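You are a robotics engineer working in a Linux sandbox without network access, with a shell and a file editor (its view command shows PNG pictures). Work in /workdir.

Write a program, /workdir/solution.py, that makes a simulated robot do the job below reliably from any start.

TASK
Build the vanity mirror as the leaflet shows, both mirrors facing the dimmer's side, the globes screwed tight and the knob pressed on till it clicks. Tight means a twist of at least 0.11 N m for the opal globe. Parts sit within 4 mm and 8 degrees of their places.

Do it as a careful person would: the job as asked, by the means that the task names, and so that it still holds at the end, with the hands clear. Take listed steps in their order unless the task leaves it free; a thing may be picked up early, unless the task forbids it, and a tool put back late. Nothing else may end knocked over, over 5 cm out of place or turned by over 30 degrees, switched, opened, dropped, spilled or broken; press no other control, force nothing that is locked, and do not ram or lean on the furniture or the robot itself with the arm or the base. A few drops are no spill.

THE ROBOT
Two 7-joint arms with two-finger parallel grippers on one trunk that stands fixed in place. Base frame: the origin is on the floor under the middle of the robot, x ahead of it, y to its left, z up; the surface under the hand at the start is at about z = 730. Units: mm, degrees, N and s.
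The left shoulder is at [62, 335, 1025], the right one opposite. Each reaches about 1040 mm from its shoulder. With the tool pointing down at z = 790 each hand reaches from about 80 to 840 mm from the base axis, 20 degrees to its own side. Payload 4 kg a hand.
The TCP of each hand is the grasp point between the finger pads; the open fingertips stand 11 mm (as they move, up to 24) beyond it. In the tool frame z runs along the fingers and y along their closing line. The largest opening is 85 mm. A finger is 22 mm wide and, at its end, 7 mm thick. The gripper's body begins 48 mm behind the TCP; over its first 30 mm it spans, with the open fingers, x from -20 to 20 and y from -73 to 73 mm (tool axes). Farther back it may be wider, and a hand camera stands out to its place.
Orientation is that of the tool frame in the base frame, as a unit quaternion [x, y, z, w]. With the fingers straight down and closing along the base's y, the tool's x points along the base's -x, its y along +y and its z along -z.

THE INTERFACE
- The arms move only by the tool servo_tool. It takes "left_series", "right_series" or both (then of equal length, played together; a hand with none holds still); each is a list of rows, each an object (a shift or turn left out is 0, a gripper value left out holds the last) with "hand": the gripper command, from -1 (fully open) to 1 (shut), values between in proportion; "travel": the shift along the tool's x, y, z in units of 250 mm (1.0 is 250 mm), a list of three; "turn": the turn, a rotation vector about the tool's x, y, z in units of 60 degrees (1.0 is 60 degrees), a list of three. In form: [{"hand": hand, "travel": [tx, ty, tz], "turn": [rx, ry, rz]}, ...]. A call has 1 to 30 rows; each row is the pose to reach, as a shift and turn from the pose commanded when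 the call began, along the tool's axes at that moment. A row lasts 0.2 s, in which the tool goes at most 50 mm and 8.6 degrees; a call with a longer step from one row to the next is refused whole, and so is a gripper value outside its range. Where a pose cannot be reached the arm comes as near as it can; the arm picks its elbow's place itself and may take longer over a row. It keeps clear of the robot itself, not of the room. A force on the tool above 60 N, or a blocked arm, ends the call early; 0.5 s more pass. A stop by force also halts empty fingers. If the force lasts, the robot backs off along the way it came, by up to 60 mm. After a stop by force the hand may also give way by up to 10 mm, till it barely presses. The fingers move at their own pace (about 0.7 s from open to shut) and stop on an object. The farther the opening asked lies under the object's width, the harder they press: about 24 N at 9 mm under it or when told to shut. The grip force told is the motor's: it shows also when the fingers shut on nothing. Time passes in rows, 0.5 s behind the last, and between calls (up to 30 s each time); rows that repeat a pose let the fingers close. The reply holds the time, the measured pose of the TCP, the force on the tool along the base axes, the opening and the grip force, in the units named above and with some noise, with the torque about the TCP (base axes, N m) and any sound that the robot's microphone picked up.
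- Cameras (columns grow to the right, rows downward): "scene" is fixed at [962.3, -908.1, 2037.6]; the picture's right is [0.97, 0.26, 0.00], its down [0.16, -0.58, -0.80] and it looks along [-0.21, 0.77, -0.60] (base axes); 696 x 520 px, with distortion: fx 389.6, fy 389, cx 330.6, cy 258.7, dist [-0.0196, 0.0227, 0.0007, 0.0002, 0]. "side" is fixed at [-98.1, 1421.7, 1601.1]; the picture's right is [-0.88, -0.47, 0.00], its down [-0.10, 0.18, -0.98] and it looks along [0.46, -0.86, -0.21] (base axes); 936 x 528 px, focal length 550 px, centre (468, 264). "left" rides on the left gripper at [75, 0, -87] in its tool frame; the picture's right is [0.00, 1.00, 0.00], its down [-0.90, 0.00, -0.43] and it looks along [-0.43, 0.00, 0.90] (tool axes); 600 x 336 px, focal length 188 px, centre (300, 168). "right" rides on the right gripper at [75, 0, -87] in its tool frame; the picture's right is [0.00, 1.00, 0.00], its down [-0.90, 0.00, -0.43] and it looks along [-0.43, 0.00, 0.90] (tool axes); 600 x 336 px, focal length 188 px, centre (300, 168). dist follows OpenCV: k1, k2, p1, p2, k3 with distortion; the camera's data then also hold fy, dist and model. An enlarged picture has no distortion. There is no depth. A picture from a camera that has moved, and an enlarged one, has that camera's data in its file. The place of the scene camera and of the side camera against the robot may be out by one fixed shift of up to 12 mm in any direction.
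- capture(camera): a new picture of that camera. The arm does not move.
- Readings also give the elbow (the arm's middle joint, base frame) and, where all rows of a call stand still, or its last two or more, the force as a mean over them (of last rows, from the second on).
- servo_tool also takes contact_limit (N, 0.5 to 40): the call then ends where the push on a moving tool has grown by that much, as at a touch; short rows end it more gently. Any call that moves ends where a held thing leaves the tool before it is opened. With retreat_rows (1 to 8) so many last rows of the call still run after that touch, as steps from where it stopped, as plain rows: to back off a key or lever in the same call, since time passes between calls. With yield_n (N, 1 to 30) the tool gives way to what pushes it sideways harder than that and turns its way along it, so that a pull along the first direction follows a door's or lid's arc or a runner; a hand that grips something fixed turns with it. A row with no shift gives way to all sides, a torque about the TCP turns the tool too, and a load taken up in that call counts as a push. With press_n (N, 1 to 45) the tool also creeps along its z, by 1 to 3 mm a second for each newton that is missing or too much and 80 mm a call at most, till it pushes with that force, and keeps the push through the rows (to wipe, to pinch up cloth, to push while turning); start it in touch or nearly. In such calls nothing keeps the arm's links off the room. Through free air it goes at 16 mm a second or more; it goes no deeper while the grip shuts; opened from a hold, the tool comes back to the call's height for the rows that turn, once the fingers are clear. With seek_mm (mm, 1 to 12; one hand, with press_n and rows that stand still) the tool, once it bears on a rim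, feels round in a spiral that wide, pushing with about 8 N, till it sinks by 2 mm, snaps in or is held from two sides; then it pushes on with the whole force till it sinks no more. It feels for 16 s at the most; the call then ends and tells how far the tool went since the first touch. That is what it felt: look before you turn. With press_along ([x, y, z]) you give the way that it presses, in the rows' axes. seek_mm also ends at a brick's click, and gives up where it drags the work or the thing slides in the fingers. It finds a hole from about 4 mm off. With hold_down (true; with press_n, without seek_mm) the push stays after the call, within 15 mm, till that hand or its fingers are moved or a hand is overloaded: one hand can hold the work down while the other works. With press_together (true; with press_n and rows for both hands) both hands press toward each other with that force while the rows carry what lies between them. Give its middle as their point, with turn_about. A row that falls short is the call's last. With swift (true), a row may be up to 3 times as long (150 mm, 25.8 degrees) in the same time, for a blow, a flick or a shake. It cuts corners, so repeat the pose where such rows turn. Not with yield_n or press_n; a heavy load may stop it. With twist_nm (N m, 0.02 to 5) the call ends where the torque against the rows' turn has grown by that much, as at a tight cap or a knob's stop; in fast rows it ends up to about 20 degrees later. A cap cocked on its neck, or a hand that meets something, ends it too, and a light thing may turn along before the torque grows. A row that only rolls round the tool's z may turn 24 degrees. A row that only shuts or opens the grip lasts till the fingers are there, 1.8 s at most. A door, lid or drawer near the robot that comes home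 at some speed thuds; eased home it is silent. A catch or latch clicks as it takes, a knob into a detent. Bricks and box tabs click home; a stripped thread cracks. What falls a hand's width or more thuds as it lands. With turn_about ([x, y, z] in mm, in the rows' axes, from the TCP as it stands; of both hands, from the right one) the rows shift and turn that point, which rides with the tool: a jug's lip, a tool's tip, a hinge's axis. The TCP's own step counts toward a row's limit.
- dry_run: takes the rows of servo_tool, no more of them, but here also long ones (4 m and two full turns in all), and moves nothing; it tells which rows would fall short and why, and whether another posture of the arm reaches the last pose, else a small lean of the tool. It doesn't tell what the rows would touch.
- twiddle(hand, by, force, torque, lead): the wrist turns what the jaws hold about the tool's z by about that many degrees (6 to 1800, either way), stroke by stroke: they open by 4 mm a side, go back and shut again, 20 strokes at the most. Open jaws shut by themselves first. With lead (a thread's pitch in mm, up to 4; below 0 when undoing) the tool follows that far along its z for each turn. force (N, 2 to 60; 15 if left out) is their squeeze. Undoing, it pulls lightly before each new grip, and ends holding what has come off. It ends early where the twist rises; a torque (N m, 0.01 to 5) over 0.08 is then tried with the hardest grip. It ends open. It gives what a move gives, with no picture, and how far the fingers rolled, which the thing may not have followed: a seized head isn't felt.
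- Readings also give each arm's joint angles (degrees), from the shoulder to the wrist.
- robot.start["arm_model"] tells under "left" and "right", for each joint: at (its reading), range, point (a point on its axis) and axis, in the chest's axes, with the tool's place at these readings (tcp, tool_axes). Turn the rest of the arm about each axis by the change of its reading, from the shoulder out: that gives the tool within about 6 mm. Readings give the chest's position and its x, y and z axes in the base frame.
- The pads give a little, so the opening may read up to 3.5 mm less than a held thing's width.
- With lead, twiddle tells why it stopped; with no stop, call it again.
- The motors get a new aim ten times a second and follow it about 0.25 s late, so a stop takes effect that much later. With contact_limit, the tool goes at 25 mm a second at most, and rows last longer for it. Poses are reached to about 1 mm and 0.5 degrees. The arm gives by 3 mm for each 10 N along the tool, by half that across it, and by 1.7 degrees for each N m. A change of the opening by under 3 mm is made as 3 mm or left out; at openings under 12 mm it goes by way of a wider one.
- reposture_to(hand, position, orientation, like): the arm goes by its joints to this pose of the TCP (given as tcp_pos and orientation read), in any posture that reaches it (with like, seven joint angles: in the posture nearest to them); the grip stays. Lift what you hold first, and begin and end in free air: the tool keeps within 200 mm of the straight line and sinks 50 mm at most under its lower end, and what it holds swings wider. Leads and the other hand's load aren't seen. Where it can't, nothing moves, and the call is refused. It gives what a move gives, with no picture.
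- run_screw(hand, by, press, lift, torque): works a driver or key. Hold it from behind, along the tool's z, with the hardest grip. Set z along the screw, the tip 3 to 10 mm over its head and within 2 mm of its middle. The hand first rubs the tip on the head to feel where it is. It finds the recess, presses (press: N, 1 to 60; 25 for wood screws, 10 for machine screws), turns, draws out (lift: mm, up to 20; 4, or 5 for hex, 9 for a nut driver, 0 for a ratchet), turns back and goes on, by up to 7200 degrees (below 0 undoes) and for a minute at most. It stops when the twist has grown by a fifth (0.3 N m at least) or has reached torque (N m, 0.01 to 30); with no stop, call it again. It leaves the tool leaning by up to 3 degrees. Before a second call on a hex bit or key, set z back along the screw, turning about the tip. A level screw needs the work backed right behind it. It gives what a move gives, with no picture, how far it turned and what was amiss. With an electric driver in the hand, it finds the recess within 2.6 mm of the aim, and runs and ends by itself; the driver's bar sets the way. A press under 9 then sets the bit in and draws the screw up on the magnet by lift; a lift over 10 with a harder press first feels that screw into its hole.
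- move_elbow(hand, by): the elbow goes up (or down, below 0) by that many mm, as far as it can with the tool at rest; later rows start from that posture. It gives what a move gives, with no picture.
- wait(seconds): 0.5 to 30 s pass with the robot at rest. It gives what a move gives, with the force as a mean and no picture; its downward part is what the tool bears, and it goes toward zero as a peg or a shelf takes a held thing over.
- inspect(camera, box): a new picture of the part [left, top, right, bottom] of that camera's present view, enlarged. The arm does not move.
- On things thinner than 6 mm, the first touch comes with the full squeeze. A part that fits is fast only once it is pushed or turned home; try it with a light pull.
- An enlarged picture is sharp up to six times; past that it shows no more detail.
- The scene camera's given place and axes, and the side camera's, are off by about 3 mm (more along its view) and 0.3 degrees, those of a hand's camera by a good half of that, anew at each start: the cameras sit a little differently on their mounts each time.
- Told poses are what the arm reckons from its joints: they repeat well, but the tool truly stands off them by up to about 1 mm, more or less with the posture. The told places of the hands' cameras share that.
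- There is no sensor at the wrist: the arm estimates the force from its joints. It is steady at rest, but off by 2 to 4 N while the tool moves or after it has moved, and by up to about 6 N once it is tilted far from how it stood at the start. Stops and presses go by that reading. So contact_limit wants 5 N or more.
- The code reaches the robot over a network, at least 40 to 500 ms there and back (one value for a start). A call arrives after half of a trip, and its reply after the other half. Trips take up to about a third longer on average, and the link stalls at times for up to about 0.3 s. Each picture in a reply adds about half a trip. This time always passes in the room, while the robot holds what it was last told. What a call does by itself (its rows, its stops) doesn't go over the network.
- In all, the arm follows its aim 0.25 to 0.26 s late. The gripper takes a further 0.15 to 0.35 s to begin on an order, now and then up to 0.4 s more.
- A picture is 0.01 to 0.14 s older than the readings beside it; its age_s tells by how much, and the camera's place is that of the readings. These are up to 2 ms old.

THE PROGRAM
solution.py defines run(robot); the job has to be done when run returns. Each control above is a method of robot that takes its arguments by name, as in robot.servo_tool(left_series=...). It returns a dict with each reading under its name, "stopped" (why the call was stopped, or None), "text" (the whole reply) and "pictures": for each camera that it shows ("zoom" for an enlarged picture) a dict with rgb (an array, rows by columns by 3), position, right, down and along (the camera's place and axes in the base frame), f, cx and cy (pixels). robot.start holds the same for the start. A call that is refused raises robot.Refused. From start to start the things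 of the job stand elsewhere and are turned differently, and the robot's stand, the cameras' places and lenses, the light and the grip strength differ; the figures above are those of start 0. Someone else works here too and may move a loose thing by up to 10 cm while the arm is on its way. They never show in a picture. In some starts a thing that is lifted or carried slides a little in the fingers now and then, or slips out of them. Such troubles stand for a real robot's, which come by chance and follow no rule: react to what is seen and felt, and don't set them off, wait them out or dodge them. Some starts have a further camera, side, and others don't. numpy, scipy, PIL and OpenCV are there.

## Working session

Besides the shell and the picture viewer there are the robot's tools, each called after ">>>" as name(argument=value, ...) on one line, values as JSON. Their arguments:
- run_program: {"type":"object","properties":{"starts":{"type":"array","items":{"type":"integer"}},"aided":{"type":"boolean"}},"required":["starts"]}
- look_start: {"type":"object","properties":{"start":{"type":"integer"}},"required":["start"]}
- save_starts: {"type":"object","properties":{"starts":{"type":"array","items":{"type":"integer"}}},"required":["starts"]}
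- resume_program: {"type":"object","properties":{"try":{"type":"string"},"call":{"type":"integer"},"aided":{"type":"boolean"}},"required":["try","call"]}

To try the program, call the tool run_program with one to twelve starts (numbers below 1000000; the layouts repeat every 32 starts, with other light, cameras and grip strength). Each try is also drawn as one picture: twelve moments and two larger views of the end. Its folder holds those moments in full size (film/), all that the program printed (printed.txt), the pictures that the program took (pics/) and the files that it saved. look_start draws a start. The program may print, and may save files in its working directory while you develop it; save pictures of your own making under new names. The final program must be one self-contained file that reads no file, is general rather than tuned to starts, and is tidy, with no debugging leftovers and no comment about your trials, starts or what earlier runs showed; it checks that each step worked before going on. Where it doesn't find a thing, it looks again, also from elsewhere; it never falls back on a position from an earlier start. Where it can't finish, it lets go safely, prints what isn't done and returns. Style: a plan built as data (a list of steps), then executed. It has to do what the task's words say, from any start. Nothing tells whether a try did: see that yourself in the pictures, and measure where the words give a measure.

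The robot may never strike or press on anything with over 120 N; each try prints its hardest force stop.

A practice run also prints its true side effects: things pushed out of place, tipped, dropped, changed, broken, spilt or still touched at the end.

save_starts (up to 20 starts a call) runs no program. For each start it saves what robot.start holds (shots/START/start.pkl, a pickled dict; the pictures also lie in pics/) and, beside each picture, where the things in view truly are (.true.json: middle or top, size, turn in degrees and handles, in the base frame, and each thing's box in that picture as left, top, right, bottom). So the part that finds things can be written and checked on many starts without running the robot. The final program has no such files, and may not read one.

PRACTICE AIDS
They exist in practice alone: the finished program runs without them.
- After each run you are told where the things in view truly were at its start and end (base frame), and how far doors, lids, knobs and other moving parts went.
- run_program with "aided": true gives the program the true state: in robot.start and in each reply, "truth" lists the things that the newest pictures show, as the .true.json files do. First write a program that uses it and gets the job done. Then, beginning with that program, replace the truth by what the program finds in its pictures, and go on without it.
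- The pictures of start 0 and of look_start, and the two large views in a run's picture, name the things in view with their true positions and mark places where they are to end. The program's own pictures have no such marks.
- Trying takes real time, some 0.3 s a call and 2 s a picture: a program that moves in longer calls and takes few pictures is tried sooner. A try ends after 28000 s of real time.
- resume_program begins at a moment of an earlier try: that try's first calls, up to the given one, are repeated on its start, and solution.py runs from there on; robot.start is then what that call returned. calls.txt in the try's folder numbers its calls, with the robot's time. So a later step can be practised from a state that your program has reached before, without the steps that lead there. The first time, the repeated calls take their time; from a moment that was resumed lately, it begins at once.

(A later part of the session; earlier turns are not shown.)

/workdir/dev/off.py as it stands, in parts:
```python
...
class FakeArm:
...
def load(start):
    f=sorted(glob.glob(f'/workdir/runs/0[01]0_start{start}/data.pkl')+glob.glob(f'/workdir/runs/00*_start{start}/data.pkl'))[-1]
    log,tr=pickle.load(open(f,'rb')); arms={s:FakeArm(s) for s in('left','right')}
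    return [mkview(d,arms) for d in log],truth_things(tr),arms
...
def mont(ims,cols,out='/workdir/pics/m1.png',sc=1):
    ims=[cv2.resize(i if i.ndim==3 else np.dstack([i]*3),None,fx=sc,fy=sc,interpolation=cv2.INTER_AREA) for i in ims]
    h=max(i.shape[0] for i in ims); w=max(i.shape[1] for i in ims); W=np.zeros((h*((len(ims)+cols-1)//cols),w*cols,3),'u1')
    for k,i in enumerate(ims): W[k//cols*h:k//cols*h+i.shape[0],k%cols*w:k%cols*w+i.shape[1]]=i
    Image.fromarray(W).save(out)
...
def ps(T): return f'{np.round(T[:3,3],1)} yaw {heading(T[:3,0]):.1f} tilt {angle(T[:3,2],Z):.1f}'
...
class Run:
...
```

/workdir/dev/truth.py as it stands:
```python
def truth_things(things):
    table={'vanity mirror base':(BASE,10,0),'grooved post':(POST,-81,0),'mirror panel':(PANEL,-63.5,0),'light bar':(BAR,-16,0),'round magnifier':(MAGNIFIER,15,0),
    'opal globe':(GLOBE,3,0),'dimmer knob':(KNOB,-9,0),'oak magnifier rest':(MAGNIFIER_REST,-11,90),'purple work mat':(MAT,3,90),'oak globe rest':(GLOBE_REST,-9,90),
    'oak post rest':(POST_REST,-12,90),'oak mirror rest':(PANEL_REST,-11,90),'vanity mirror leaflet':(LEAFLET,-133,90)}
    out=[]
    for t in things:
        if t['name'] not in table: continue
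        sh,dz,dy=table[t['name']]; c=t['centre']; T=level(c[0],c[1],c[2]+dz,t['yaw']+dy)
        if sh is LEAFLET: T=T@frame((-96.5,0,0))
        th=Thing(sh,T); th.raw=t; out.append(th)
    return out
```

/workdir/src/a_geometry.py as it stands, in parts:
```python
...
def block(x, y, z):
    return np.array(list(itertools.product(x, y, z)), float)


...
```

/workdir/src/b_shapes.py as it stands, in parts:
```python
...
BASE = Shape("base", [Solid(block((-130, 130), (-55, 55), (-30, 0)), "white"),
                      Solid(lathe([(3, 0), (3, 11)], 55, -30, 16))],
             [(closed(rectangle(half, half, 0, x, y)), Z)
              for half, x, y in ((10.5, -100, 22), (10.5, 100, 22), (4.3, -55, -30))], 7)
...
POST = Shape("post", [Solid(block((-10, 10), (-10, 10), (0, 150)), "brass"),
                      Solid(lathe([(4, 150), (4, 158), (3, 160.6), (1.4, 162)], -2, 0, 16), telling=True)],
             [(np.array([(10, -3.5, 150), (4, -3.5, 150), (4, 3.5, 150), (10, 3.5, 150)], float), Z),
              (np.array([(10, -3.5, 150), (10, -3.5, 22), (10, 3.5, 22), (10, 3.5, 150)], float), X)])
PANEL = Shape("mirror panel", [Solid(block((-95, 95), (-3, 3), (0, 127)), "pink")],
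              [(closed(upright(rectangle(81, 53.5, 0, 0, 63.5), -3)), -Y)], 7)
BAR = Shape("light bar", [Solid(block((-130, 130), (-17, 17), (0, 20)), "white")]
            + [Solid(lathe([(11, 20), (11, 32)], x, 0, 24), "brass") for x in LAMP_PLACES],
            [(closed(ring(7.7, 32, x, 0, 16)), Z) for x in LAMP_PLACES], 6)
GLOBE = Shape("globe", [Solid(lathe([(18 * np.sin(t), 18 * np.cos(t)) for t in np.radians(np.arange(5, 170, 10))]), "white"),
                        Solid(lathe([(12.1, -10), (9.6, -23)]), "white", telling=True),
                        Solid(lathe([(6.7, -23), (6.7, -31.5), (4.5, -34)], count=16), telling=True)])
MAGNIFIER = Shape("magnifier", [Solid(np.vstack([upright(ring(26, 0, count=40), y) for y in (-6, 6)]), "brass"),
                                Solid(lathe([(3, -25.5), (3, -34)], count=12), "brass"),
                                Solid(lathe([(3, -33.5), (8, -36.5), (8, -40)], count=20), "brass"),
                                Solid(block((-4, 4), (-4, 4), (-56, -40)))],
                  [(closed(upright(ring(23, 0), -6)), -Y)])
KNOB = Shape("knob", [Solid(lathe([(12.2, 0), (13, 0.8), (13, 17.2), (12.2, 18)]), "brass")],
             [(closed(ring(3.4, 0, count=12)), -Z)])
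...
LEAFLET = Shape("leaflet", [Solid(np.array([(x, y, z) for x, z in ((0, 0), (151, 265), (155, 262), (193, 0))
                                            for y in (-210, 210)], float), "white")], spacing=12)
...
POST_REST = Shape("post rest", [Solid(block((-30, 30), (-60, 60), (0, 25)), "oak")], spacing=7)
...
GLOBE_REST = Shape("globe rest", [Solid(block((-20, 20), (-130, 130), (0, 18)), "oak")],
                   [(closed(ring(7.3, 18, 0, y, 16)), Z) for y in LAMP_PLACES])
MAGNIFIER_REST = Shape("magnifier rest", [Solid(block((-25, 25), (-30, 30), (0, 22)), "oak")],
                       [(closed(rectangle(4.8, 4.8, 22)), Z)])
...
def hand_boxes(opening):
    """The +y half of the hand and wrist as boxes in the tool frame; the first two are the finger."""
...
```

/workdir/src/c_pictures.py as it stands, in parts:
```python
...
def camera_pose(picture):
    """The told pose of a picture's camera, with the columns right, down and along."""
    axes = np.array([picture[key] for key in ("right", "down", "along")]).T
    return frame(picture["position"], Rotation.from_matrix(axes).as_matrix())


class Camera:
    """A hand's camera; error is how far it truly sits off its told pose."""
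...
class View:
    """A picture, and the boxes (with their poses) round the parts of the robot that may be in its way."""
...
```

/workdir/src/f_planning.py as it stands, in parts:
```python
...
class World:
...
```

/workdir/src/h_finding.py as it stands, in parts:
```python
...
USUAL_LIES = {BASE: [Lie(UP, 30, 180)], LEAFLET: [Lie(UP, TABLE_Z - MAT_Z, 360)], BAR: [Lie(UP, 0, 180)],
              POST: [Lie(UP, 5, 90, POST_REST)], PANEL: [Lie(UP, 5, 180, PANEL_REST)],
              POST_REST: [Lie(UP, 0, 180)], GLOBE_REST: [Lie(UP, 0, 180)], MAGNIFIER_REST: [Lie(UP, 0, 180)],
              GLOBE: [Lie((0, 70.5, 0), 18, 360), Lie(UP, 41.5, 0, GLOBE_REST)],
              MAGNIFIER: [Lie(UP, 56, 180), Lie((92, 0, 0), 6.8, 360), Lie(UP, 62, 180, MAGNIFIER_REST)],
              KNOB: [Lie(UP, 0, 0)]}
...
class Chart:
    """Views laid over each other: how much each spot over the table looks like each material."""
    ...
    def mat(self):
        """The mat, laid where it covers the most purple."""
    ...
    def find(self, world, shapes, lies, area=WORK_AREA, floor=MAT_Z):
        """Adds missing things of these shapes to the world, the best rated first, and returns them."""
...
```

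```bash
cd /workdir; cat src/f_planning.py; grep -n "find \[\|leaflet" runs/035_start18/debug.txt | cut -c1-700
```

```text
# ---------------------------------------------------------------- what stands where, and the room between

STOCK = {BASE: 1, LEAFLET: 1, BAR: 1, POST: 2, PANEL: 1, POST_REST: 1, GLOBE_REST: 1, MAGNIFIER_REST: 1,
         GLOBE: 4, MAGNIFIER: 1, KNOB: 1}


@dataclass
class World:
    things: list = field(default_factory=list)
    mat: Thing = None
    base: Thing = None

    def without(self, *things):
        return replace(self, things=[thing for thing in self.things if thing not in things])

    def all(self, shape):
        return [thing for thing in self.things if thing.shape is shape]

    def missing(self, shape):
        return STOCK[shape] - len(self.all(shape))

    def has_under(self, shape, point):
        return any(thing.is_under(point) for thing in self.all(shape))

    def floor(self, points):
        """The height of the mat or the table under the points."""
        if self.mat is None:
            return np.full(np.shape(points)[:-1], MAT_Z)
        return np.where(self.mat.is_under(points), MAT_Z, TABLE_Z)

    def assembly(self):
        return [self.base] + [thing for thing in self.things if thing.seat is not None]

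    def set_base(self, pose):
        """Stands the base level on the mat at this pose, with all that is built in."""
        self.base.pose = level(*pose[:2, 3], MAT_Z - BASE.box[0, 2], heading(pose[:3, 0]))
        for thing in self.assembly()[1:]:
            thing.pose = self.base.pose @ thing.seat

    def takes_up(self, thing):
        """Whether something known stands where the main piece of this thing is."""
        solid = thing.shape.solids[0]
        points = carried(thing.pose, (solid.centre + np.vstack([solid.corners, solid.centre])) / 2)
        return any(np.mean((local(other.pose, points) @ piece.planes[:, :3].T + piece.planes[:, 3]).max(axis=1) < 0) > 0.1
                   for other in self.things for piece in other.shape.solids
                   if norm(other.centre - thing.centre) < other.shape.radius + thing.shape.radius)


class Room:
    """Tells how far a hand and its load are from the things around."""

    FAR = 40.0

    def __init__(self, world, without=()):
        self.world = world
        things = [thing for thing in world.things if thing not in without]
        self.clouds = [carried(thing.pose, thing.shape.skin) for thing in things]
        self.centres = np.array([thing.centre for thing in things]).reshape(-1, 3)
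        self.radii = np.array([thing.shape.radius for thing in things])

    def near(self, pose, box):
        """The points within FAR of a box that rides on the pose, in that pose's frame."""
        centres = local(pose, self.centres)
        close = norm(centres - np.clip(centres, *box), axis=1) < self.radii + self.FAR
        points = local(pose, np.vstack([self.clouds[i] for i in np.flatnonzero(close)] + [np.zeros((0, 3))]))
        return points[np.all((points > box[0] - self.FAR) & (points < box[1] + self.FAR), axis=1)]

    def over_floor(self, pose, corners):
        corners = carried(pose, corners)
        return (corners[:, 2] - self.world.floor(corners)).min()

    def round_hand(self, pose, opening):
        boxes = hand_boxes(opening)
        points = self.near(pose, np.array([(-57, -76, -360), (101, 76, 25)]))
        points[:, 1] = np.abs(points[:, 1])
        return min(box_distance(points, boxes), self.FAR)

    def under_hand(self, pose, opening):
        """Height of the fingers, and of the rest of the hand, over the floor."""
        boxes = hand_boxes(opening)
        corners = [block(box[:, 0], (-box[1, 1], box[1, 1]), box[:, 2]) for box in boxes]
        return self.over_floor(pose, np.vstack(corners[:2])), self.over_floor(pose, np.vstack(corners[2:]))

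    def round_part(self, pose, shape):
        return min(box_distance(self.near(pose, shape.box), shape.box[None]), self.FAR)

    def round_forearm(self, arm, pose):
        elbow, wrist = arm.posture(pose)[3:]
        axes = rotation(swing(Z, elbow - wrist))
        box = np.array([(-55.0, -55.0, 0.0), (55.0, 55.0, arm.fore)])
        return min(box_distance(self.near(frame(wrist, axes), box), box[None]), self.FAR)

    def round_arm(self, arm, pose, opening):
        gap = min(self.round_hand(pose, opening), self.round_forearm(arm, pose), *self.under_hand(pose, opening))
        if arm.load:
            held = pose @ arm.in_hand
            gap = min(gap, self.round_part(held, arm.load.shape), self.over_floor(held, arm.load.shape.skin))
        return gap


def ways(world, arm, goal, count):
    """Random ways to the goal that are within reach, as series of states; short ones come first.

    With a part in hand, so do those that keep it low and over the mat, where a fall does the least harm.
    """
    dice = np.random.default_rng(count)
    start, end = arm.state(arm.aim, arm.roll), arm.state(goal)

    def clear_of(state, pose):
        states = np.tile(state, (count, 1))
        states[:, :3] += (dice.choice((0, 0, 25, 50, 80, 120, 170, 230, 300), (count, 1)) * Z
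                          - dice.choice((0, 0, 0, 40, 90), (count, 1)) * pose[:3, 2]
                          + dice.choice((0, 0, 0, 20, 50), (count, 1)) * dice.normal(size=(count, 3)) * (1, 1, 0))
        states[:, 3:5] *= dice.choice((1, 1, 1, 0.6, 0.2), (count, 1))
        states[:, :3] += arm.reach_gap(arm.poses(states))
        return states

    first, last = clear_of(start, arm.aim), clear_of(end, goal)
    middle = first + dice.random((count, 3))[:, [0, 0, 0, 1, 1, 2]] * (last - first)
    middle += dice.normal(size=(count, 6)) * dice.choice((0, 0.5, 1, 2), (count, 1)) * (70, 70, 40, 12, 12, 0)
    series = np.stack(np.broadcast_arrays(start, first, middle, last, end), axis=1)
    series[0] = start, start, (start + end) / 2, end, end
    poses = arm.poses(series[:, :-1, None] + np.linspace(0, 1, 7)[:, None] * np.diff(series, axis=1)[:, :, None])
    weight = 1.0
    if arm.load:
        middles = local(world.mat.pose, (poses @ arm.in_hand)[:, :, 1:, :3] @ (*arm.load.shape.centre, 1))
        astray = np.maximum(np.abs(middles[..., :2]) - (MAT.box[1, :2] - 80), 0).max(axis=-1)
        weight += np.maximum(middles[..., 2], 0) / 60 + astray / 12
    costs = np.sum(arm.strides(poses) * weight, axis=(1, 2))
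    ease = arm.comfort(poses, True).min(axis=(1, 2)) - min(2.0, *(arm.comfort(pose, True) - 3 for pose in (arm.aim, goal)))
    return [series[k] for k in np.argsort(costs) if ease[k] > 0]


def route(world, arm, goal):
    """Row poses to the goal by the first way that keeps well clear of the things around, else by the clearest."""
    room = Room(world, [arm.load])
    ends = [(pose[:3, 3], room.round_arm(arm, pose, arm.opening)) for pose in (arm.aim, goal)]
    best, best_rows = -30.0, None
    for count in (300, 1200, 3000):
        for states in ways(world, arm, goal, count):
            rows, spare = arm.path(states), np.inf
            checked = [*rows, *(shifted(b, (a - b)[:3, 3] / 2) for a, b in zip([arm.aim, *rows], rows))]
            for pose in (pose for k in range(3) for pose in checked[k::3]):
                wanted, needed = (min(most, *(gap - 1.5 + growth * norm(pose[:3, 3] - end) for end, gap in ends))
                                  for most, growth in ((30.0, 0.15), (6.0, 0.02)))
                gap = room.round_arm(arm, pose, arm.opening)
                spare = min(spare, gap - wanted if gap > needed else -np.inf)
                if spare <= best:
                    break
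            if spare >= 0:
                return rows
            if spare > best:
                best, best_rows = spare, rows
        if best > (-8 if count < 1000 else -30):
            break
    if best_rows is None:
        raise Trouble(f"no free way for the {arm.side} hand")
    return best_rows


def viewpoints(world, arms, points, distance, elevations, azimuths=range(0, 360, 30), subject=None):
    """Free and reachable tool poses from which a hand's camera sees the points, the best first."""
    middle = points.mean(axis=0)
    others = [thing for thing in world.things if thing is not subject]
    found = []
    for (rank, elevation), azimuth in itertools.product(enumerate(elevations), azimuths):
        ray = rotation(np.cross(Z, bearing(azimuth)) * elevation) @ bearing(azimuth)
        axes = tool_axes(np.cross(bearing(azimuth), Z) * (80 - elevation), azimuth)
        eye = middle - distance * ray
        pose = frame(eye - axes @ Camera.ON_TOOL[:3, 3], axes)
        able = [arm for arm in arms if arm.comfort(pose) > 2]
        if not able:
            continue
        hidden = np.zeros(len(points), bool)
        for thing in others:
            if norm(np.cross(thing.centre - middle, ray)) < thing.shape.radius + norm(points - middle, axis=1).max():
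                for solid in thing.shape.solids:
                    hidden |= solid.hides(local(thing.pose, eye), local(thing.pose, points), 2.0)
        for arm in able:
            effort = norm(pose[:3, 3] - arm.aim[:3, 3]) / 20 + abs(arm.posture(pose)[2] - arm.posture(arm.aim)[2]) / 15
            found.append((15 * rank + 300 * hidden.mean() + effort + max(0, 12 - arm.comfort(pose)), arm, pose))
    room = Room(world, [arm.load for arm in arms])
    for _, arm, pose in sorted(found, key=lambda entry: entry[0]):
        if room.round_arm(arm, pose, Arm.FULL_OPENING if arm.load is None else arm.opening) > 20:
            yield arm, pose

10:106     best#16+1 v11+3 leaflet s1726 e0.46 m0.50 q0.32 718.0,46.7,726.3 y-1.8 t0.0 mv 9.1/1.8 
11:106     best#17+1 v11+3 leaflet s1860 e0.33 m0.50 q0.22 826.1,50.1,728.6 y-176.2 t0.0 mv 2.0/0.9 
12:106     best#18+1 v11+3 leaflet s1688 e0.35 m0.50 q0.24 721.4,88.9,723.7 y-1.9 t0.0 mv 13.6/4.2 
13:106     best#19+1 v11+3 leaflet s2004 e0.22 m0.50 q0.15 835.1,-11.3,730.4 y-174.4 t0.0 mv 2.9/0.9 
14:106     best#20+1 v10+3 leaflet s3501 e0.06 m0.50 q0.04 457.2,-34.7,733.9 y173.1 t0.0 mv 4.8/0.1 
15:106     best#21+1 v11+3 leaflet s2001 e0.19 m0.50 q0.12 834.9,-51.5,729.5 y-174.3 t0.0 mv 1.9/1.0 
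16:106     best#22+1 v11+3 leaflet s1745 e0.21 m0.50 q0.14 715.5,133.9,727.7 y-0.1 t0.0 mv 14.2/2.4 
17:106     best#23+1 v8+3 leaflet s2368 e0.12 m0.50 q0.07 720.2,-197.1,727.9 y137.4 t0.0 mv 3.9/0.5 
34:106     find ['base', 'leaflet', 'light bar', 'mirror panel'] [('base', '454.9,45.4,769.1 y-99.2 t0.0', np.float64(1.46), 'T -1.1,0.4,3.6 y-99 t0'), ('mirror panel', '526.7,305.7,738.1 y-90.1 t0.5', np.float64(1.37), 'T 3.2,0.5,-2.4 y-90 t0'), ('light bar', '571.8,-265.2,737.8 y90.0 t1.5', np.float64(1.36), 'T -0.6,-0.2,1.7 y-90 t0'), ('leaflet', '718.0,46.7,726.3 y-1.8 t0.0', np.float64(0.71), '')]
59:106     find ['post rest', 'globe rest', 'magnifier rest'] [('magnifier rest', '366.5,-295.2,737.0 y-0.1 t0.0', np.float64(1.63), ''), ('globe rest', '476.6,-265.0,737.5 y-0.1 t0.0', np.float64(1.63), ''), ('post rest', '370.2,255.7,733.0 y-0.1 t0.0', np.float64(1.2), 'T 2.2,0.7,-2.5 y-90 t0')]
109:106     find ['post', 'globe', 'magnifier', 'knob'] [('globe', '380.7,-165.9,756.7 y-139.5 t69.9', np.float64(1.5), 'T -0.6,-0.0,3.9 y-18 t71'), ('post', '370.3,291.3,738.0 y-88.8 t0.3', np.float64(1.49), 'T 2.4,0.9,-3.0 y-90 t0'), ('post', '368.0,220.6,742.4 y179.3 t0.2', np.float64(1.47), 'T 0.2,0.8,1.4 y180 t0'), ('knob', '268.7,-143.1,735.5 y-0.4 t1.5', np.float64(1.31), 'T -2.4,0.7,2.5 y93 t15'), ('magnifier', '317.8,-249.5,793.3 y89.7 t0.3', np.float64(1.3), 'T -0.2,-0.6,1.3 y-91 t0'), ('globe', '364.3,-391.8,755.5 y58.3 t70.2', np.float64(1.27), 'T -2.6,-0.2,2.8 y-59 t71'), ('globe', '536.8,-393.5,755.5 y-107.1 t69.8', np.float64(1.14), 'T -1.0,-0.3,2.7 y-13 t71'), ('globe', '586.
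119:184     fit#303 v3+15 leaflet s2494 e0.42 m0.50 q0.29 719.3,45.6,723.7 y-1.9 t0.0 mv 3.1/0.1 T 73.8,2.5,-6.8 y-92 t0
```

```bash
cd /workdir; for d in runs/02[89]_* runs/03[0-5]_*; do [ -f $d/debug.txt ] && echo "$(basename $d) $(grep 'fit#.*leaflet' $d/debug.txt | tail -1 | cut -d' ' -f9- | cut -c1-120) $(grep -o "('leaflet', '[^']*', np.float64([0-9.]*)" $d/debug.txt | tail -1 | sed 's/.*float64//')"; done; sed -n 1,226p src/d_fitting.py
```

```text
028_start12 s4515 e0.89 m0.50 q0.85 635.9,100.7,734.6 y-1.0 t0.0 mv 5.2/0.2  (1.13)
028_start13 s4491 e0.90 m0.50 q0.83 638.9,180.5,732.9 y0.1 t0.0 mv 1.7/0.2 T -0.6,0.7,2.4 y-90 t0 (1.26)
028_start33 s5447 e0.96 m0.50 q0.95 743.0,129.8,734.4 y-0.1 t0.0 mv 1.8/0.1 T -0.5,-0.3,3.9 y-90 t0 (1.38)
028_start34 s4445 e0.90 m0.50 q0.87 646.5,69.0,733.6 y-0.1 t0.0 mv 2.5/0.2 T -0.0,-0.2,3.1 y-90 t0 (1.26)
028_start35 s5813 e0.89 m0.50 q0.87 800.2,40.2,729.2 y-0.2 t0.0 mv 3.2/0.2 T 4.7,1.9,-1.3 y-90 t0 (1.28)
028_start38 s5313 e0.95 m0.50 q0.93 796.7,111.3,733.4 y2.4 t0.0 mv 1.4/0.0 T 0.1,-0.6,2.9 y-87 t0 (1.38)
028_start39 s3905 e0.94 m0.50 q0.91 644.1,42.7,733.8 y0.2 t0.0 mv 1.5/0.1 T 0.6,0.0,3.3 y-90 t0 (1.34)
028_start47 s4538 e0.85 m0.50 q0.81 749.6,142.0,728.3 y1.8 t0.0 mv 2.9/0.1  (1.26)
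029_start64 s4455 e0.88 m0.50 q0.85 694.8,68.5,734.2 y0.6 t0.0 mv 2.4/0.2 T 1.3,0.6,3.7 y-89 t0 (1.25)
029_start67 s4961 e0.89 m0.50 q0.86 796.0,38.8,734.4 y-0.3 t0.0 mv 2.9/0.2 T 0.5,0.3,3.9 y-90 t0 (1.27)
029_start68 s4066 e0.95 m0.50 q0.92 593.6,-18.3,734.7 y0.0 t0.0 mv 1.8/0.1 T 0.1,1.7,4.2 y-90 t0 (1.29)
029_start69 s5914 e0.93 m0.50 q0.92 793.8,139.6,733.7 y0.0 t0.0 mv 1.1/0.2 T 0.3,1.6,3.2 y-90 t0 (1.41)
029_start72 s5311 e0.98 m0.50 q0.97 643.9,64.9,734.8 y0.4 t0.0 mv 3.4/0.2 T 0.4,0.5,4.3 y-90 t0 (1.43)
029_start73 s4213 e0.86 m0.50 q0.84 753.4,78.9,726.4 y-1.8 t0.0 mv 2.2/0.2 T 5.8,1.9,-4.1 y-92 t0 (1.26)
029_start75 s4797 e0.87 m0.50 q0.81 745.5,91.7,734.5 y0.6 t0.0 mv 0.6/0.2 T 1.0,-0.3,4.0 y-89 t0 (1.22)
029_start78 s4369 e0.92 m0.50 q0.90 695.8,57.4,734.4 y-2.5 t0.0 mv 1.9/0.0 T 0.2,0.2,3.9 y-92 t0 (1.33)
030_start36 s4131 e0.92 m0.50 q0.88 596.9,-20.3,728.5 y-0.0 t0.0 mv 3.0/0.1 T 3.4,-0.4,-2.0 y-90 t0 (1.31)
030_start65 s5408 e0.95 m0.50 q0.95 742.8,130.2,734.4 y-0.1 t0.0 mv 3.5/0.0 T -0.7,0.1,3.9 y-90 t0 (1.3)
030_start66 s4478 e0.88 m0.50 q0.84 649.5,69.3,729.0 y-0.0 t0.0 mv 2.1/0.1 T 3.0,0.2,-1.5 y-90 t0 (1.24)
030_start68 s4059 e0.95 m0.50 q0.92 594.0,-18.7,734.6 y-0.0 t0.0 mv 1.5/0.1 T 0.5,1.2,4.1 y-90 t0 (1.3)
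030_start69 s5898 e0.93 m0.50 q0.92 793.6,139.5,734.2 y-0.0 t0.0 mv 0.9/0.2 T 0.1,1.4,3.7 y-90 t0 (1.4)
030_start70 s5664 e0.94 m0.50 q0.92 796.7,112.2,734.6 y2.4 t0.0 mv 2.2/0.1 T 0.1,0.3,4.1 y-87 t0 (1.3)
030_start71 s3950 e0.93 m0.50 q0.90 647.9,43.9,727.9 y0.1 t0.0 mv 1.4/0.1 T 4.4,1.0,-2.6 y-90 t0 (1.36)
030_start78 s4367 e0.92 m0.50 q0.91 696.0,57.4,734.2 y-2.4 t0.0 mv 2.0/0.0 T 0.4,0.3,3.7 y-92 t0 (1.33)
031_start69  
032_start104 s5281 e0.98 m0.50 q0.94 643.5,65.1,735.0 y0.3 t0.0 mv 1.1/0.2 T 0.0,0.6,4.5 y-90 t0 (1.34)
032_start105 s5287 e0.94 m0.50 q0.92 746.0,77.8,734.5 y-1.7 t0.0 mv 2.5/0.3 T -1.6,1.0,4.0 y-92 t0 (1.41)
032_start106 s4174 e0.90 m0.50 q0.88 635.7,53.9,734.8 y-3.3 t0.0 mv 1.4/0.2 T 0.1,0.3,4.3 y-93 t0 (1.36)
032_start108 s5213 e0.92 m0.50 q0.91 635.4,100.9,733.6 y-0.9 t0.0 mv 3.2/0.1  (1.42)
032_start69 s5905 e0.93 m0.50 q0.92 793.5,139.9,733.9 y0.0 t0.0 mv 1.0/0.1 T 0.0,2.0,3.4 y-90 t0 (1.41)
032_start70 s5642 e0.94 m0.50 q0.92 796.7,112.1,734.7 y2.4 t0.0 mv 2.1/0.0 T 0.1,0.1,4.2 y-87 t0 (1.3)
032_start96 s4457 e0.88 m0.50 q0.86 693.3,69.3,733.8 y0.6 t0.0 mv 1.3/0.1 T -0.2,1.3,3.3 y-89 t0 (1.34)
032_start99 s4968 e0.88 m0.50 q0.85 796.0,39.6,733.5 y-0.1 t0.0 mv 1.2/0.2 T 0.5,1.5,3.0 y-90 t0 (1.25)
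033_start100 s3989 e0.96 m0.50 q0.95 592.4,-19.3,734.1 y0.0 t0.0 mv 2.8/0.3 T -1.1,0.7,3.6 y-90 t0 (1.4)
033_start101 s5945 e0.93 m0.50 q0.92 793.3,139.1,734.0 y-0.0 t0.0 mv 3.6/0.2 T -0.2,1.0,3.5 y-90 t0 (1.41)
033_start102 s4960 e0.94 m0.50 q0.89 796.2,112.1,734.0 y2.4 t0.0 mv 1.6/0.0 T -0.4,0.2,3.5 y-87 t0 (1.32)
033_start103 s3881 e0.95 m0.50 q0.92 642.9,42.6,734.2 y0.1 t0.0 mv 1.1/0.1 T -0.6,-0.2,3.7 y-90 t0 (1.34)
033_start107 s4830 e0.88 m0.50 q0.85 743.5,91.6,733.5 y0.5 t0.0 mv 0.9/0.1 T -1.0,-0.6,3.0 y-89 t0 (1.32)
033_start97 s5329 e0.96 m0.50 q0.95 742.4,129.8,734.0 y-0.1 t0.0 mv 1.9/0.0 T -1.0,-0.3,3.5 y-90 t0 (1.35)
033_start98 s4499 e0.90 m0.50 q0.85 648.8,70.2,728.2 y0.0 t0.0 mv 2.6/0.0 T 2.3,1.3,-2.3 y-90 t0 (1.19)
033_start99 s4968 e0.90 m0.50 q0.88 796.0,39.2,733.4 y-0.1 t0.0 mv 1.2/0.1 T 0.5,1.0,2.9 y-90 t0 (1.27)
035_start109 s4568 e0.92 m0.50 q0.89 639.7,180.2,734.4 y0.1 t0.0 mv 1.9/0.0 T 0.2,0.4,3.9 y-90 t0 (1.29)
035_start110 s4393 e0.93 m0.50 q0.90 695.2,58.6,734.1 y-2.5 t0.0 mv 0.6/0.1 T -0.4,1.4,3.6 y-92 t0 (1.32)
035_start111 s4502 e0.86 m0.50 q0.82 749.6,142.7,729.3 y1.8 t0.0 mv 4.2/0.2  (1.28)
035_start18 s2494 e0.42 m0.50 q0.29 719.3,45.6,723.7 y-1.9 t0.0 mv 3.1/0.1 T 73.8,2.5,-6.8 y-92 t0 (0.71)
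035_start50 s4037 e0.96 m0.50 q0.93 645.5,42.8,733.9 y-2.1 t0.0 mv 0.7/0.1 T -0.0,-0.7,3.4 y-92 t0 (1.33)
035_start82 s3595 e0.92 m0.50 q0.90 649.0,43.3,728.3 y-2.2 t0.0 mv 1.4/0.1 T 3.4,-0.4,-2.2 y-92 t0 (1.35)

# ---------------------------------------------------------------- fitting a shape's edges to pictures

class Tracing:
    """Points along the edges of a thing that one view should show, in the thing's own frame."""

    def __init__(self, view, thing, others):
        self.view, self.thing = view, thing
        eye, shape = view.camera[:3, 3], thing.shape
        own_eye = local(thing.pose, eye)
        ends, inside, tones, marks, outlines = [], [], [], [], []
        for solid in shape.solids:
            edges, outline = solid.edges(own_eye)
            ends.append(edges)
            inside.append(np.tile(solid.centre, (len(edges), 1)))
            tones += [solid.tone if flag else None for flag in outline]
            marks += list(outline & solid.telling)
            outlines += list(outline)
        for line, facing in shape.marks:
            if np.dot(unit(own_eye - line[0]), facing) > 0.2:
                ends.append(np.stack([line[:-1], line[1:]], axis=1))
                inside.append(np.tile(line.mean(axis=0), (len(line) - 1, 1)))
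                tones += [None] * (len(line) - 1)
                marks += [True] * (len(line) - 1)
                outlines += [False] * (len(line) - 1)
        ends = np.vstack(ends)
        pixels, _ = view.project(carried(thing.pose, ends))
        spans = norm(pixels[:, 1] - pixels[:, 0], axis=1)
        counts = np.clip(np.round(spans / 7), 1, 80).astype(int)
        edge = np.repeat(np.arange(len(ends)), counts)
        share = (np.arange(len(edge)) - np.repeat(np.cumsum(counts) - counts, counts) + 0.5) / counts[edge]
        along = (ends[:, 1] - ends[:, 0])[edge]
        points = ends[edge, 0] + share[:, None] * along
        placed = carried(thing.pose, points)
        pixels, depth = view.project(placed)
        keep = view.holds(pixels) & (depth > 30) & (spans[edge] > 0.5)
        for solid in shape.solids:
            keep[keep] = ~solid.hides(own_eye, points[keep])
        nearby = [other for other in others if other is not thing and
                  norm(np.cross(other.centre - eye, unit(thing.centre - eye))) < other.shape.radius + shape.radius]
        for pose, solid in view.screens + [(other.pose, solid) for other in nearby for solid in other.shape.solids]:
            keep[keep] = ~solid.hides(local(pose, eye), local(pose, placed[keep]), 0.8)
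        self.points, self.along, self.inside = points[keep], unit(along[keep]), np.vstack(inside)[edge][keep]
        self.length = ((spans / counts)[edge] * depth / view.f)[keep]
        self.tone, self.mark = np.array(tones, object)[edge][keep], np.array(marks)[edge][keep]
        self.outline = np.array(outlines)[edge][keep]

    def project(self, camera):
        """Each point's pixel, the edge's outward normal there and the mm that a pixel spans."""
        pixels, depth = self.view.project(carried(self.thing.pose, self.points), camera)
        ahead, _ = self.view.project(carried(self.thing.pose, self.points + self.along), camera)
        inside, _ = self.view.project(carried(self.thing.pose, self.inside), camera)
        normals = unit(ahead - pixels)[:, ::-1] * (1, -1)
        normals *= np.where(np.sum(normals * (pixels - inside), axis=1) < 0, -1, 1)[:, None]
        return pixels, normals, depth / self.view.f

    def match(self, camera, reach):
        """Looks across each edge, up to reach mm either way, for the likeliest step in colour."""
        pixels, normals, scale = self.project(camera)
        half = np.maximum(reach / scale, 2.5)
        count = int(np.clip(half.max(), 4, 40))
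        pitch = half / count
        offsets = np.arange(-count - 4, count + 5) * pitch[:, None]
        line = pixels[:, None] + offsets[..., None] * normals[:, None]
        beside = 1.5 * (normals[:, ::-1] * (1, -1))[:, None]
        colour = sum(sampled(self.view.lab, line + k * beside) for k in (-1, 0, 1)) / 3
        step = np.zeros(offsets.shape)
        step[:, 1:-1] = norm(colour[:, 2:] - colour[:, :-2], axis=2) / np.minimum(pitch, 1.5)[:, None]
        merit = step / (step + 12.0)
        self.within, self.beyond = np.ones(offsets.shape), np.zeros(offsets.shape)
        for tone in set(self.tone) - {None}:
            rows = self.tone == tone
            depth = (np.maximum(1.2 / scale[rows], 3.0)[:, None] * normals[rows])[:, None]
            self.within[rows] = sampled(self.view.tones[tone], line[rows] - depth)
            self.beyond[rows] = sampled(self.view.tones[tone], line[rows] + depth)
        merit *= (0.4 + 0.6 * self.within) * (1 - 0.4 * self.beyond) * np.exp(-0.5 * (offsets / half[:, None]) ** 2)
        peak = (step >= np.roll(step, 1, axis=1)) & (step > np.roll(step, -1, axis=1)) & (step > 2.5)
        merit *= peak & (np.abs(offsets) <= half[:, None]) & self.view.holds(line, 1)
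        row, best = np.arange(len(pixels)), np.clip(merit.argmax(axis=1), 1, offsets.shape[1] - 2)
        before, at, after = (step[row, best + k] for k in (-1, 0, 1))
        fine = np.clip(0.5 * (before - after) / np.minimum(before - 2 * at + after, -1e-6), -0.5, 0.5)
        self.found = pixels + ((offsets[row, best] + fine * pitch)[:, None] * normals)
        self.strength = np.where(merit[row, best] > 0, np.clip(at / 8.0, 0, 1), 0.0)
        self.within, self.beyond = self.within[:, count + 4], self.beyond[:, count + 4]
        self.glare = sampled(self.view.glare, pixels[:, None] + np.array([[-3], [0], [3]]) * normals[:, None]).min(axis=1)

    def errors(self, camera):
        """How far each found edge lies from the model's in mm, its spread, and the way that closes the gap."""
        pixels, normals, scale = self.project(camera)
        slope = (pixels - self.view.middle) / self.view.f
        way = np.column_stack([normals, -np.sum(normals * slope, axis=1)]) @ camera[:3, :3].T
        return np.sum((self.found - pixels) * normals, axis=1) * scale, np.hypot(0.3, 0.5 * scale), way


@dataclass
class Fit:
    """How well a model lies on the pictures; all but seen (mm of edge) are shares."""
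    seen: float = 0.0
    edges: float = 0.0
    colour: float = 0.0
    marks: float = 0.0

    @property
    def quality(self):
        return self.edges * (0.6 + 0.4 * self.colour) * min(self.seen / 50, 1.0)

    @property
    def merit(self):
        return self.quality + 0.5 * self.marks


@dataclass
class Freedom:
    """How far things that move as one may be off: three shifts and three turns about the pivot, along the axes."""
    things: list
    spreads: tuple
    axes: np.ndarray
    pivot: np.ndarray


LEVEL = 0.01


def standing(things, shift=8.0, lift=3.0, tilt=1.0, turn=8.0):
    return Freedom(things, (shift, shift, lift, tilt, tilt, turn), np.eye(3), things[0].centre)


def motion(change, axes, pivot):
    """A shift and a turn about the pivot, both given along the axes."""
    turn = rotation(axes @ change[3:])
    return frame(pivot + axes @ change[:3] - turn @ pivot, turn)


def fit(views, freedoms, others=(), reach=6.0, calibrate=False):
    """Moves things until their edges lie on those in the views, and returns a Fit for each freedom.

    The others may hide edges. Fitted along with them are a small drift of each camera place, a swell
    of the outlines by blur and, with calibrate, the errors of the cameras.
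    """
    groups = {thing: k for k, freedom in enumerate(freedoms) for thing in freedom.things}
    sources = list({view.source: None for view in views}) if calibrate else []
    stations = {view: next(first for first in views if apart(first.told, view.told)[0] < 1) for view in views}
    unknowns = {("pose", k): freedom.spreads for k, freedom in enumerate(freedoms)}
    unknowns.update({("error", source): Camera.PLAY for source in sources})
    unknowns.update({("drift", view): (np.hypot(0.35, 0.002 * norm(view.told[:3, 3] - freedoms[0].pivot)),) * 3
                     for view in stations.values()})
    unknowns.update({("swell", view, k): (0.25,) for view in views for k in range(len(freedoms))})
    ends = np.cumsum([len(spreads) for spreads in unknowns.values()])
    slots = {key: slice(end - len(spreads), end) for (key, spreads), end in zip(unknowns.items(), ends)}
    spreads = np.concatenate(list(unknowns.values()))
    state = np.zeros(len(spreads))
    poses, errors = {thing: thing.pose for thing in groups}, {source: source.error for source in sources}
    screens = [*groups, *(other for other in others if other not in groups)]

    def camera(view):
        return shifted(view.camera, state[slots["drift", stations[view]]])

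    def equations(tracing, tolerance):
        view, group = tracing.view, groups[tracing.thing]
        error, spread, way = tracing.errors(camera(view))
        error -= tracing.outline * state[slots["swell", view, group]]
        weight = tracing.strength * np.minimum(tracing.length / 12, 0.5) * np.where(tracing.outline | tracing.mark, 1, 0.3)
        weight /= spread ** 2 * (1 + (error / np.maximum(spread * 1.2, tolerance)) ** 2)
        points, axes = carried(tracing.thing.pose, tracing.points), freedoms[group].axes
        lever = np.radians(np.cross(points - freedoms[group].pivot - axes @ state[slots["pose", group]][:3], way))
        slopes = np.zeros((len(points), len(state)))
        slopes[:, slots["pose", group]] = np.hstack([way @ axes, lever @ axes])
        slopes[:, slots["drift", stations[view]]] = -way
        slopes[:, slots["swell", view, group]] = tracing.outline[:, None]
        if calibrate:
            lever, axes = np.radians(np.cross(points - view.camera[:3, 3], way)), view.told[:3, :3]
            slopes[:, slots["error", view.source]] = -np.hstack([way @ axes, lever @ axes])
        return slopes.T @ (slopes * weight[:, None]), slopes.T @ (weight * error)

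    for span in [reach * 0.6 ** k for k in range(8) if reach * 0.6 ** k > 1.5] + [1.5, 1.2]:
        tracings = [Tracing(view, thing, screens) for view in views for thing in groups if view.shows(thing)]
        tracings = [tracing for tracing in tracings if len(tracing.points) > 3]
        for anew in (True, False, True, False):
            normal, pull = np.diag(1 / spreads ** 2), -state / spreads ** 2
            for tracing in tracings:
                if anew:
                    tracing.match(camera(tracing.view), span)
                more = equations(tracing, span * (0.35 if anew else 0.25))
                normal, pull = normal + more[0], pull + more[1]
            state += np.linalg.solve(normal, pull)
            for thing, k in groups.items():
                thing.pose = motion(state[slots["pose", k]], freedoms[k].axes, freedoms[k].pivot) @ poses[thing]
            for source in sources:
                source.error = motion(state[slots["error", source]], np.eye(3), np.zeros(3)) @ errors[source]
    return [judge([(tracing, camera(tracing.view)) for tracing in tracings if tracing.thing in freedom.things])
            for freedom in freedoms]


def judge(tracings):
    """Rates a fit by the share of its edges that the pictures bear out.

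    Short edges across a thing count for more than their length, as they alone fix it lengthwise. An edge that is
    missing where the picture is burnt out counts for little.
    """
    if not tracings:
        return Fit()
    rows = []
    for tracing, camera in tracings:
        tracing.match(camera, 1.5)
        error, spread, _ = tracing.errors(camera)
        way = np.abs(tracing.along).argmax(axis=1)
        worth = (1 - 0.75 * tracing.glare * (1 - tracing.strength)) / np.sqrt(np.bincount(way, tracing.length)[way] + 10)
        rows.append(np.column_stack([tracing.length, worth, tracing.strength * np.exp(-0.5 * (error / (2 * spread)) ** 2),
                                     tracing.within * (1 - 0.7 * tracing.beyond), np.not_equal(tracing.tone, None),
                                     tracing.mark]))
    length, worth, support, colour, toned, mark = np.vstack(rows).T
    weight = length * worth * (1 + toned)
    return Fit(length.sum(), np.sum(support * weight) / weight.sum(),
               np.sum(colour * length * toned) / max(np.sum(length * toned), 1e-6),
               (np.sum(support * length * mark) + 2.5) / (np.sum(length * mark) + 5.0))


def best_fit(views, thing, poses, freedom, others, reach, doubt=0.0):
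    """Fits a thing from each of the poses and keeps the best result; it has to beat the first by the doubt."""
    results = []
    for pose in poses:
        thing.pose = pose
        result = fit(views, [freedom()], others, reach)[0]
        results.append((result.merit - doubt * bool(results), result, thing.pose))
    _, result, thing.pose = max(results, key=lambda entry: entry[0])
    return result
```

```bash
cd /workdir; for s in 50 82; do grep "  plan globe" runs/035_start$s/debug.txt | cut -c1-160; echo; done; export PYTHONPATH=$PYTHONPATH:/workdir/dev; cat > /tmp/m.py <<'E'
from off import *
R=Run('035_start18')
ims=[cv2.resize(v.rgb,(400,224)) for v in R.V[3:18]]
mont(ims,4)
E
python /tmp/m.py
```

```text
406   plan globe [ 386. -162.  751.] cost 12.3 cpu 0.1 left direct lean 20 tilt 50
406   plan globe [ 361. -399.  751.] cost 13.5 cpu 0.1 right direct lean 20 tilt 50
406   plan globe [581. -87. 751.] cost 12.3 cpu 0.2 right direct lean 20 tilt 50
406   plan globe [ 539. -387.  750.] cost 27.4 cpu 0.2 right direct lean 19 tilt 50
416   plan globe [ 387. -162.  751.] cost 12.3 cpu 0.1 left direct lean 20 tilt 50
573   plan globe [ 361. -399.  751.] cost 13.5 cpu 0.1 right direct lean 20 tilt 50
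573   plan globe [581. -87. 751.] cost 12.3 cpu 0.1 right direct lean 20 tilt 50
573   plan globe [ 539. -387.  750.] cost 27.4 cpu 0.2 right direct lean 19 tilt 50
588   plan globe [581. -86. 751.] cost 12.3 cpu 0.1 right direct lean 20 tilt 50
773   plan globe [ 361. -399.  751.] cost 13.5 cpu 0.1 right direct lean 20 tilt 50
773   plan globe [ 539. -387.  750.] cost 27.4 cpu 0.2 right direct lean 19 tilt 50
788   plan globe [ 362. -400.  751.] cost 13.2 cpu 0.1 right direct lean 21 tilt 50
974   plan globe [ 538. -387.  751.] cost 32.6 cpu 0.2 right direct lean 17 tilt 54

460   plan globe [581. -84. 752.] cost 9.8 cpu 0.1 right direct lean 20 tilt 50
460   plan globe [ 387. -160.  752.] cost 12.3 cpu 0.1 left direct lean 20 tilt 50
460   plan globe [ 539. -385.  751.] cost 26.7 cpu 0.2 right direct lean 19 tilt 50
460   plan globe [ 365. -397.  751.] cost 18.0 cpu 0.1 right direct lean 17 tilt 50
471   plan globe [582. -85. 751.] cost 11.8 cpu 0.1 right direct lean 20 tilt 50
652   plan globe [ 387. -160.  752.] cost 12.3 cpu 0.1 left direct lean 20 tilt 50
652   plan globe [ 539. -385.  751.] cost 26.7 cpu 0.2 right direct lean 19 tilt 50
652   plan globe [ 365. -397.  751.] cost 18.0 cpu 0.1 right direct lean 17 tilt 50
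674   plan globe [ 388. -160.  751.] cost 12.4 cpu 0.1 left direct lean 21 tilt 50
848   plan globe [ 539. -385.  751.] cost 26.7 cpu 0.2 right direct lean 19 tilt 50
848   plan globe [ 365. -397.  751.] cost 18.0 cpu 0.1 right direct lean 17 tilt 50
865   plan globe [ 362. -398.  751.] cost 13.2 cpu 0.1 right direct lean 20 tilt 50
1076   plan globe [ 541. -386.  751.] cost 25.0 cpu 0.1 right direct lean 50 tilt 20
```

View /workdir/pics/m1.png

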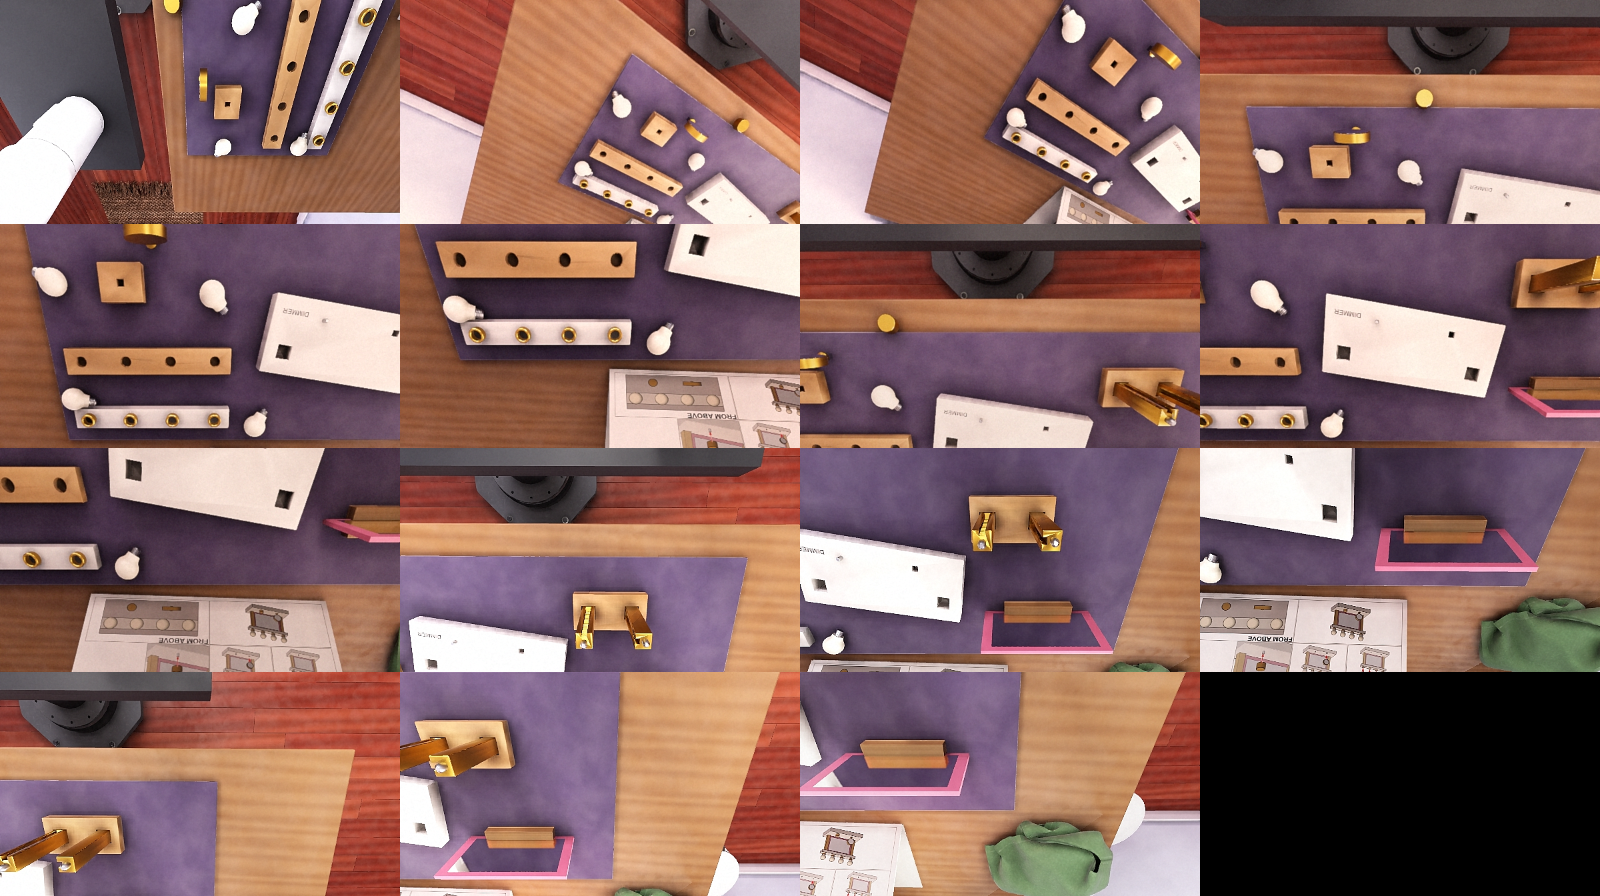

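```bash
cd /workdir; export PYTHONPATH=$PYTHONPATH:/workdir/dev; cat > dev/picviews.py <<'E'
from off import *
def picviews(run,lo,hi):
    arm=FakeArm('left'); V=[]
    for f in sorted(glob.glob(f'/workdir/runs/{run}/pics/*_zoom.png')):
        n=int(f.split('/')[-1].split('_')[0])
        if lo<=n<=hi:
            d=json.load(open(f[:-3]+'json')); d['rgb']=np.array(Image.open(f).convert('RGB'))
            tool=camera_pose(d)@inv(Camera.ON_TOOL)
            v=View(d,arm,[(tool,[block(*b.T)*(1,k,1) for b in hand_boxes(85)[:5] for k in(1,-1)])]); v.n=n; V.append(v)
    return V
E
cat > /tmp/m.py <<'E'
from picviews import *
V=picviews('034_start18',0,140); print([v.n for v in V])
w=World()
for S in (V[3:18],V[18:33]):
    c=Chart(S); w.mat=c.mat()
    for t in c.find(w,(BASE,LEAFLET,BAR,PANEL),USUAL_LIES): print(t.shape.name,ps(t.pose),t.rating)
    c.find(w,(POST_REST,GLOBE_REST,MAGNIFIER_REST),USUAL_LIES)
    for t in c.find(w,(POST,GLOBE,MAGNIFIER,KNOB),USUAL_LIES): print(t.shape.name,ps(t.pose),t.rating)
    print()
E
python /tmp/m.py
```

```text
[8, 11, 14, 19, 28, 31, 36, 39, 41, 43, 46, 48, 59, 61, 63, 69, 71, 73, 77, 80, 83, 86, 88, 92, 95, 100, 102, 106, 113, 115, 120, 123, 125, 129, 131, 133, 137]
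base [454.7  45.2 769.1] yaw -99.2 tilt 0.0 1.4140771401473706
mirror panel [526.5 305.6 738.4] yaw -90.1 tilt 0.4 1.347193762593779
light bar [ 571.8 -265.5  737.7] yaw 90.0 tilt 1.3 1.3305634340627444
leaflet [817.2  16.8 731.9] yaw -180.0 tilt 0.0 0.7180204091064974
post [370.5 291.4 738.4] yaw -88.3 tilt 0.3 1.5147962945492541
globe [ 380.7 -166.   756.6] yaw -139.8 tilt 69.5 1.4701198536366138
post [368.3 220.9 741.9] yaw 178.9 tilt 0.1 1.4535864057654713
globe [ 364.3 -391.9  755.3] yaw 62.7 tilt 70.4 1.3635450888226972
knob [ 268.4 -143.3  735.2] yaw 0.7 tilt 1.6 1.3195320756364042
magnifier [ 317.8 -249.6  793.2] yaw 89.6 tilt 0.4 1.3068069759694547
globe [586.4 -89.7 756.9] yaw -36.4 tilt 69.1 1.177438223816675

globe [ 537.1 -394.1  755.4] yaw -108.7 tilt 70.6 1.1853246023270847
```

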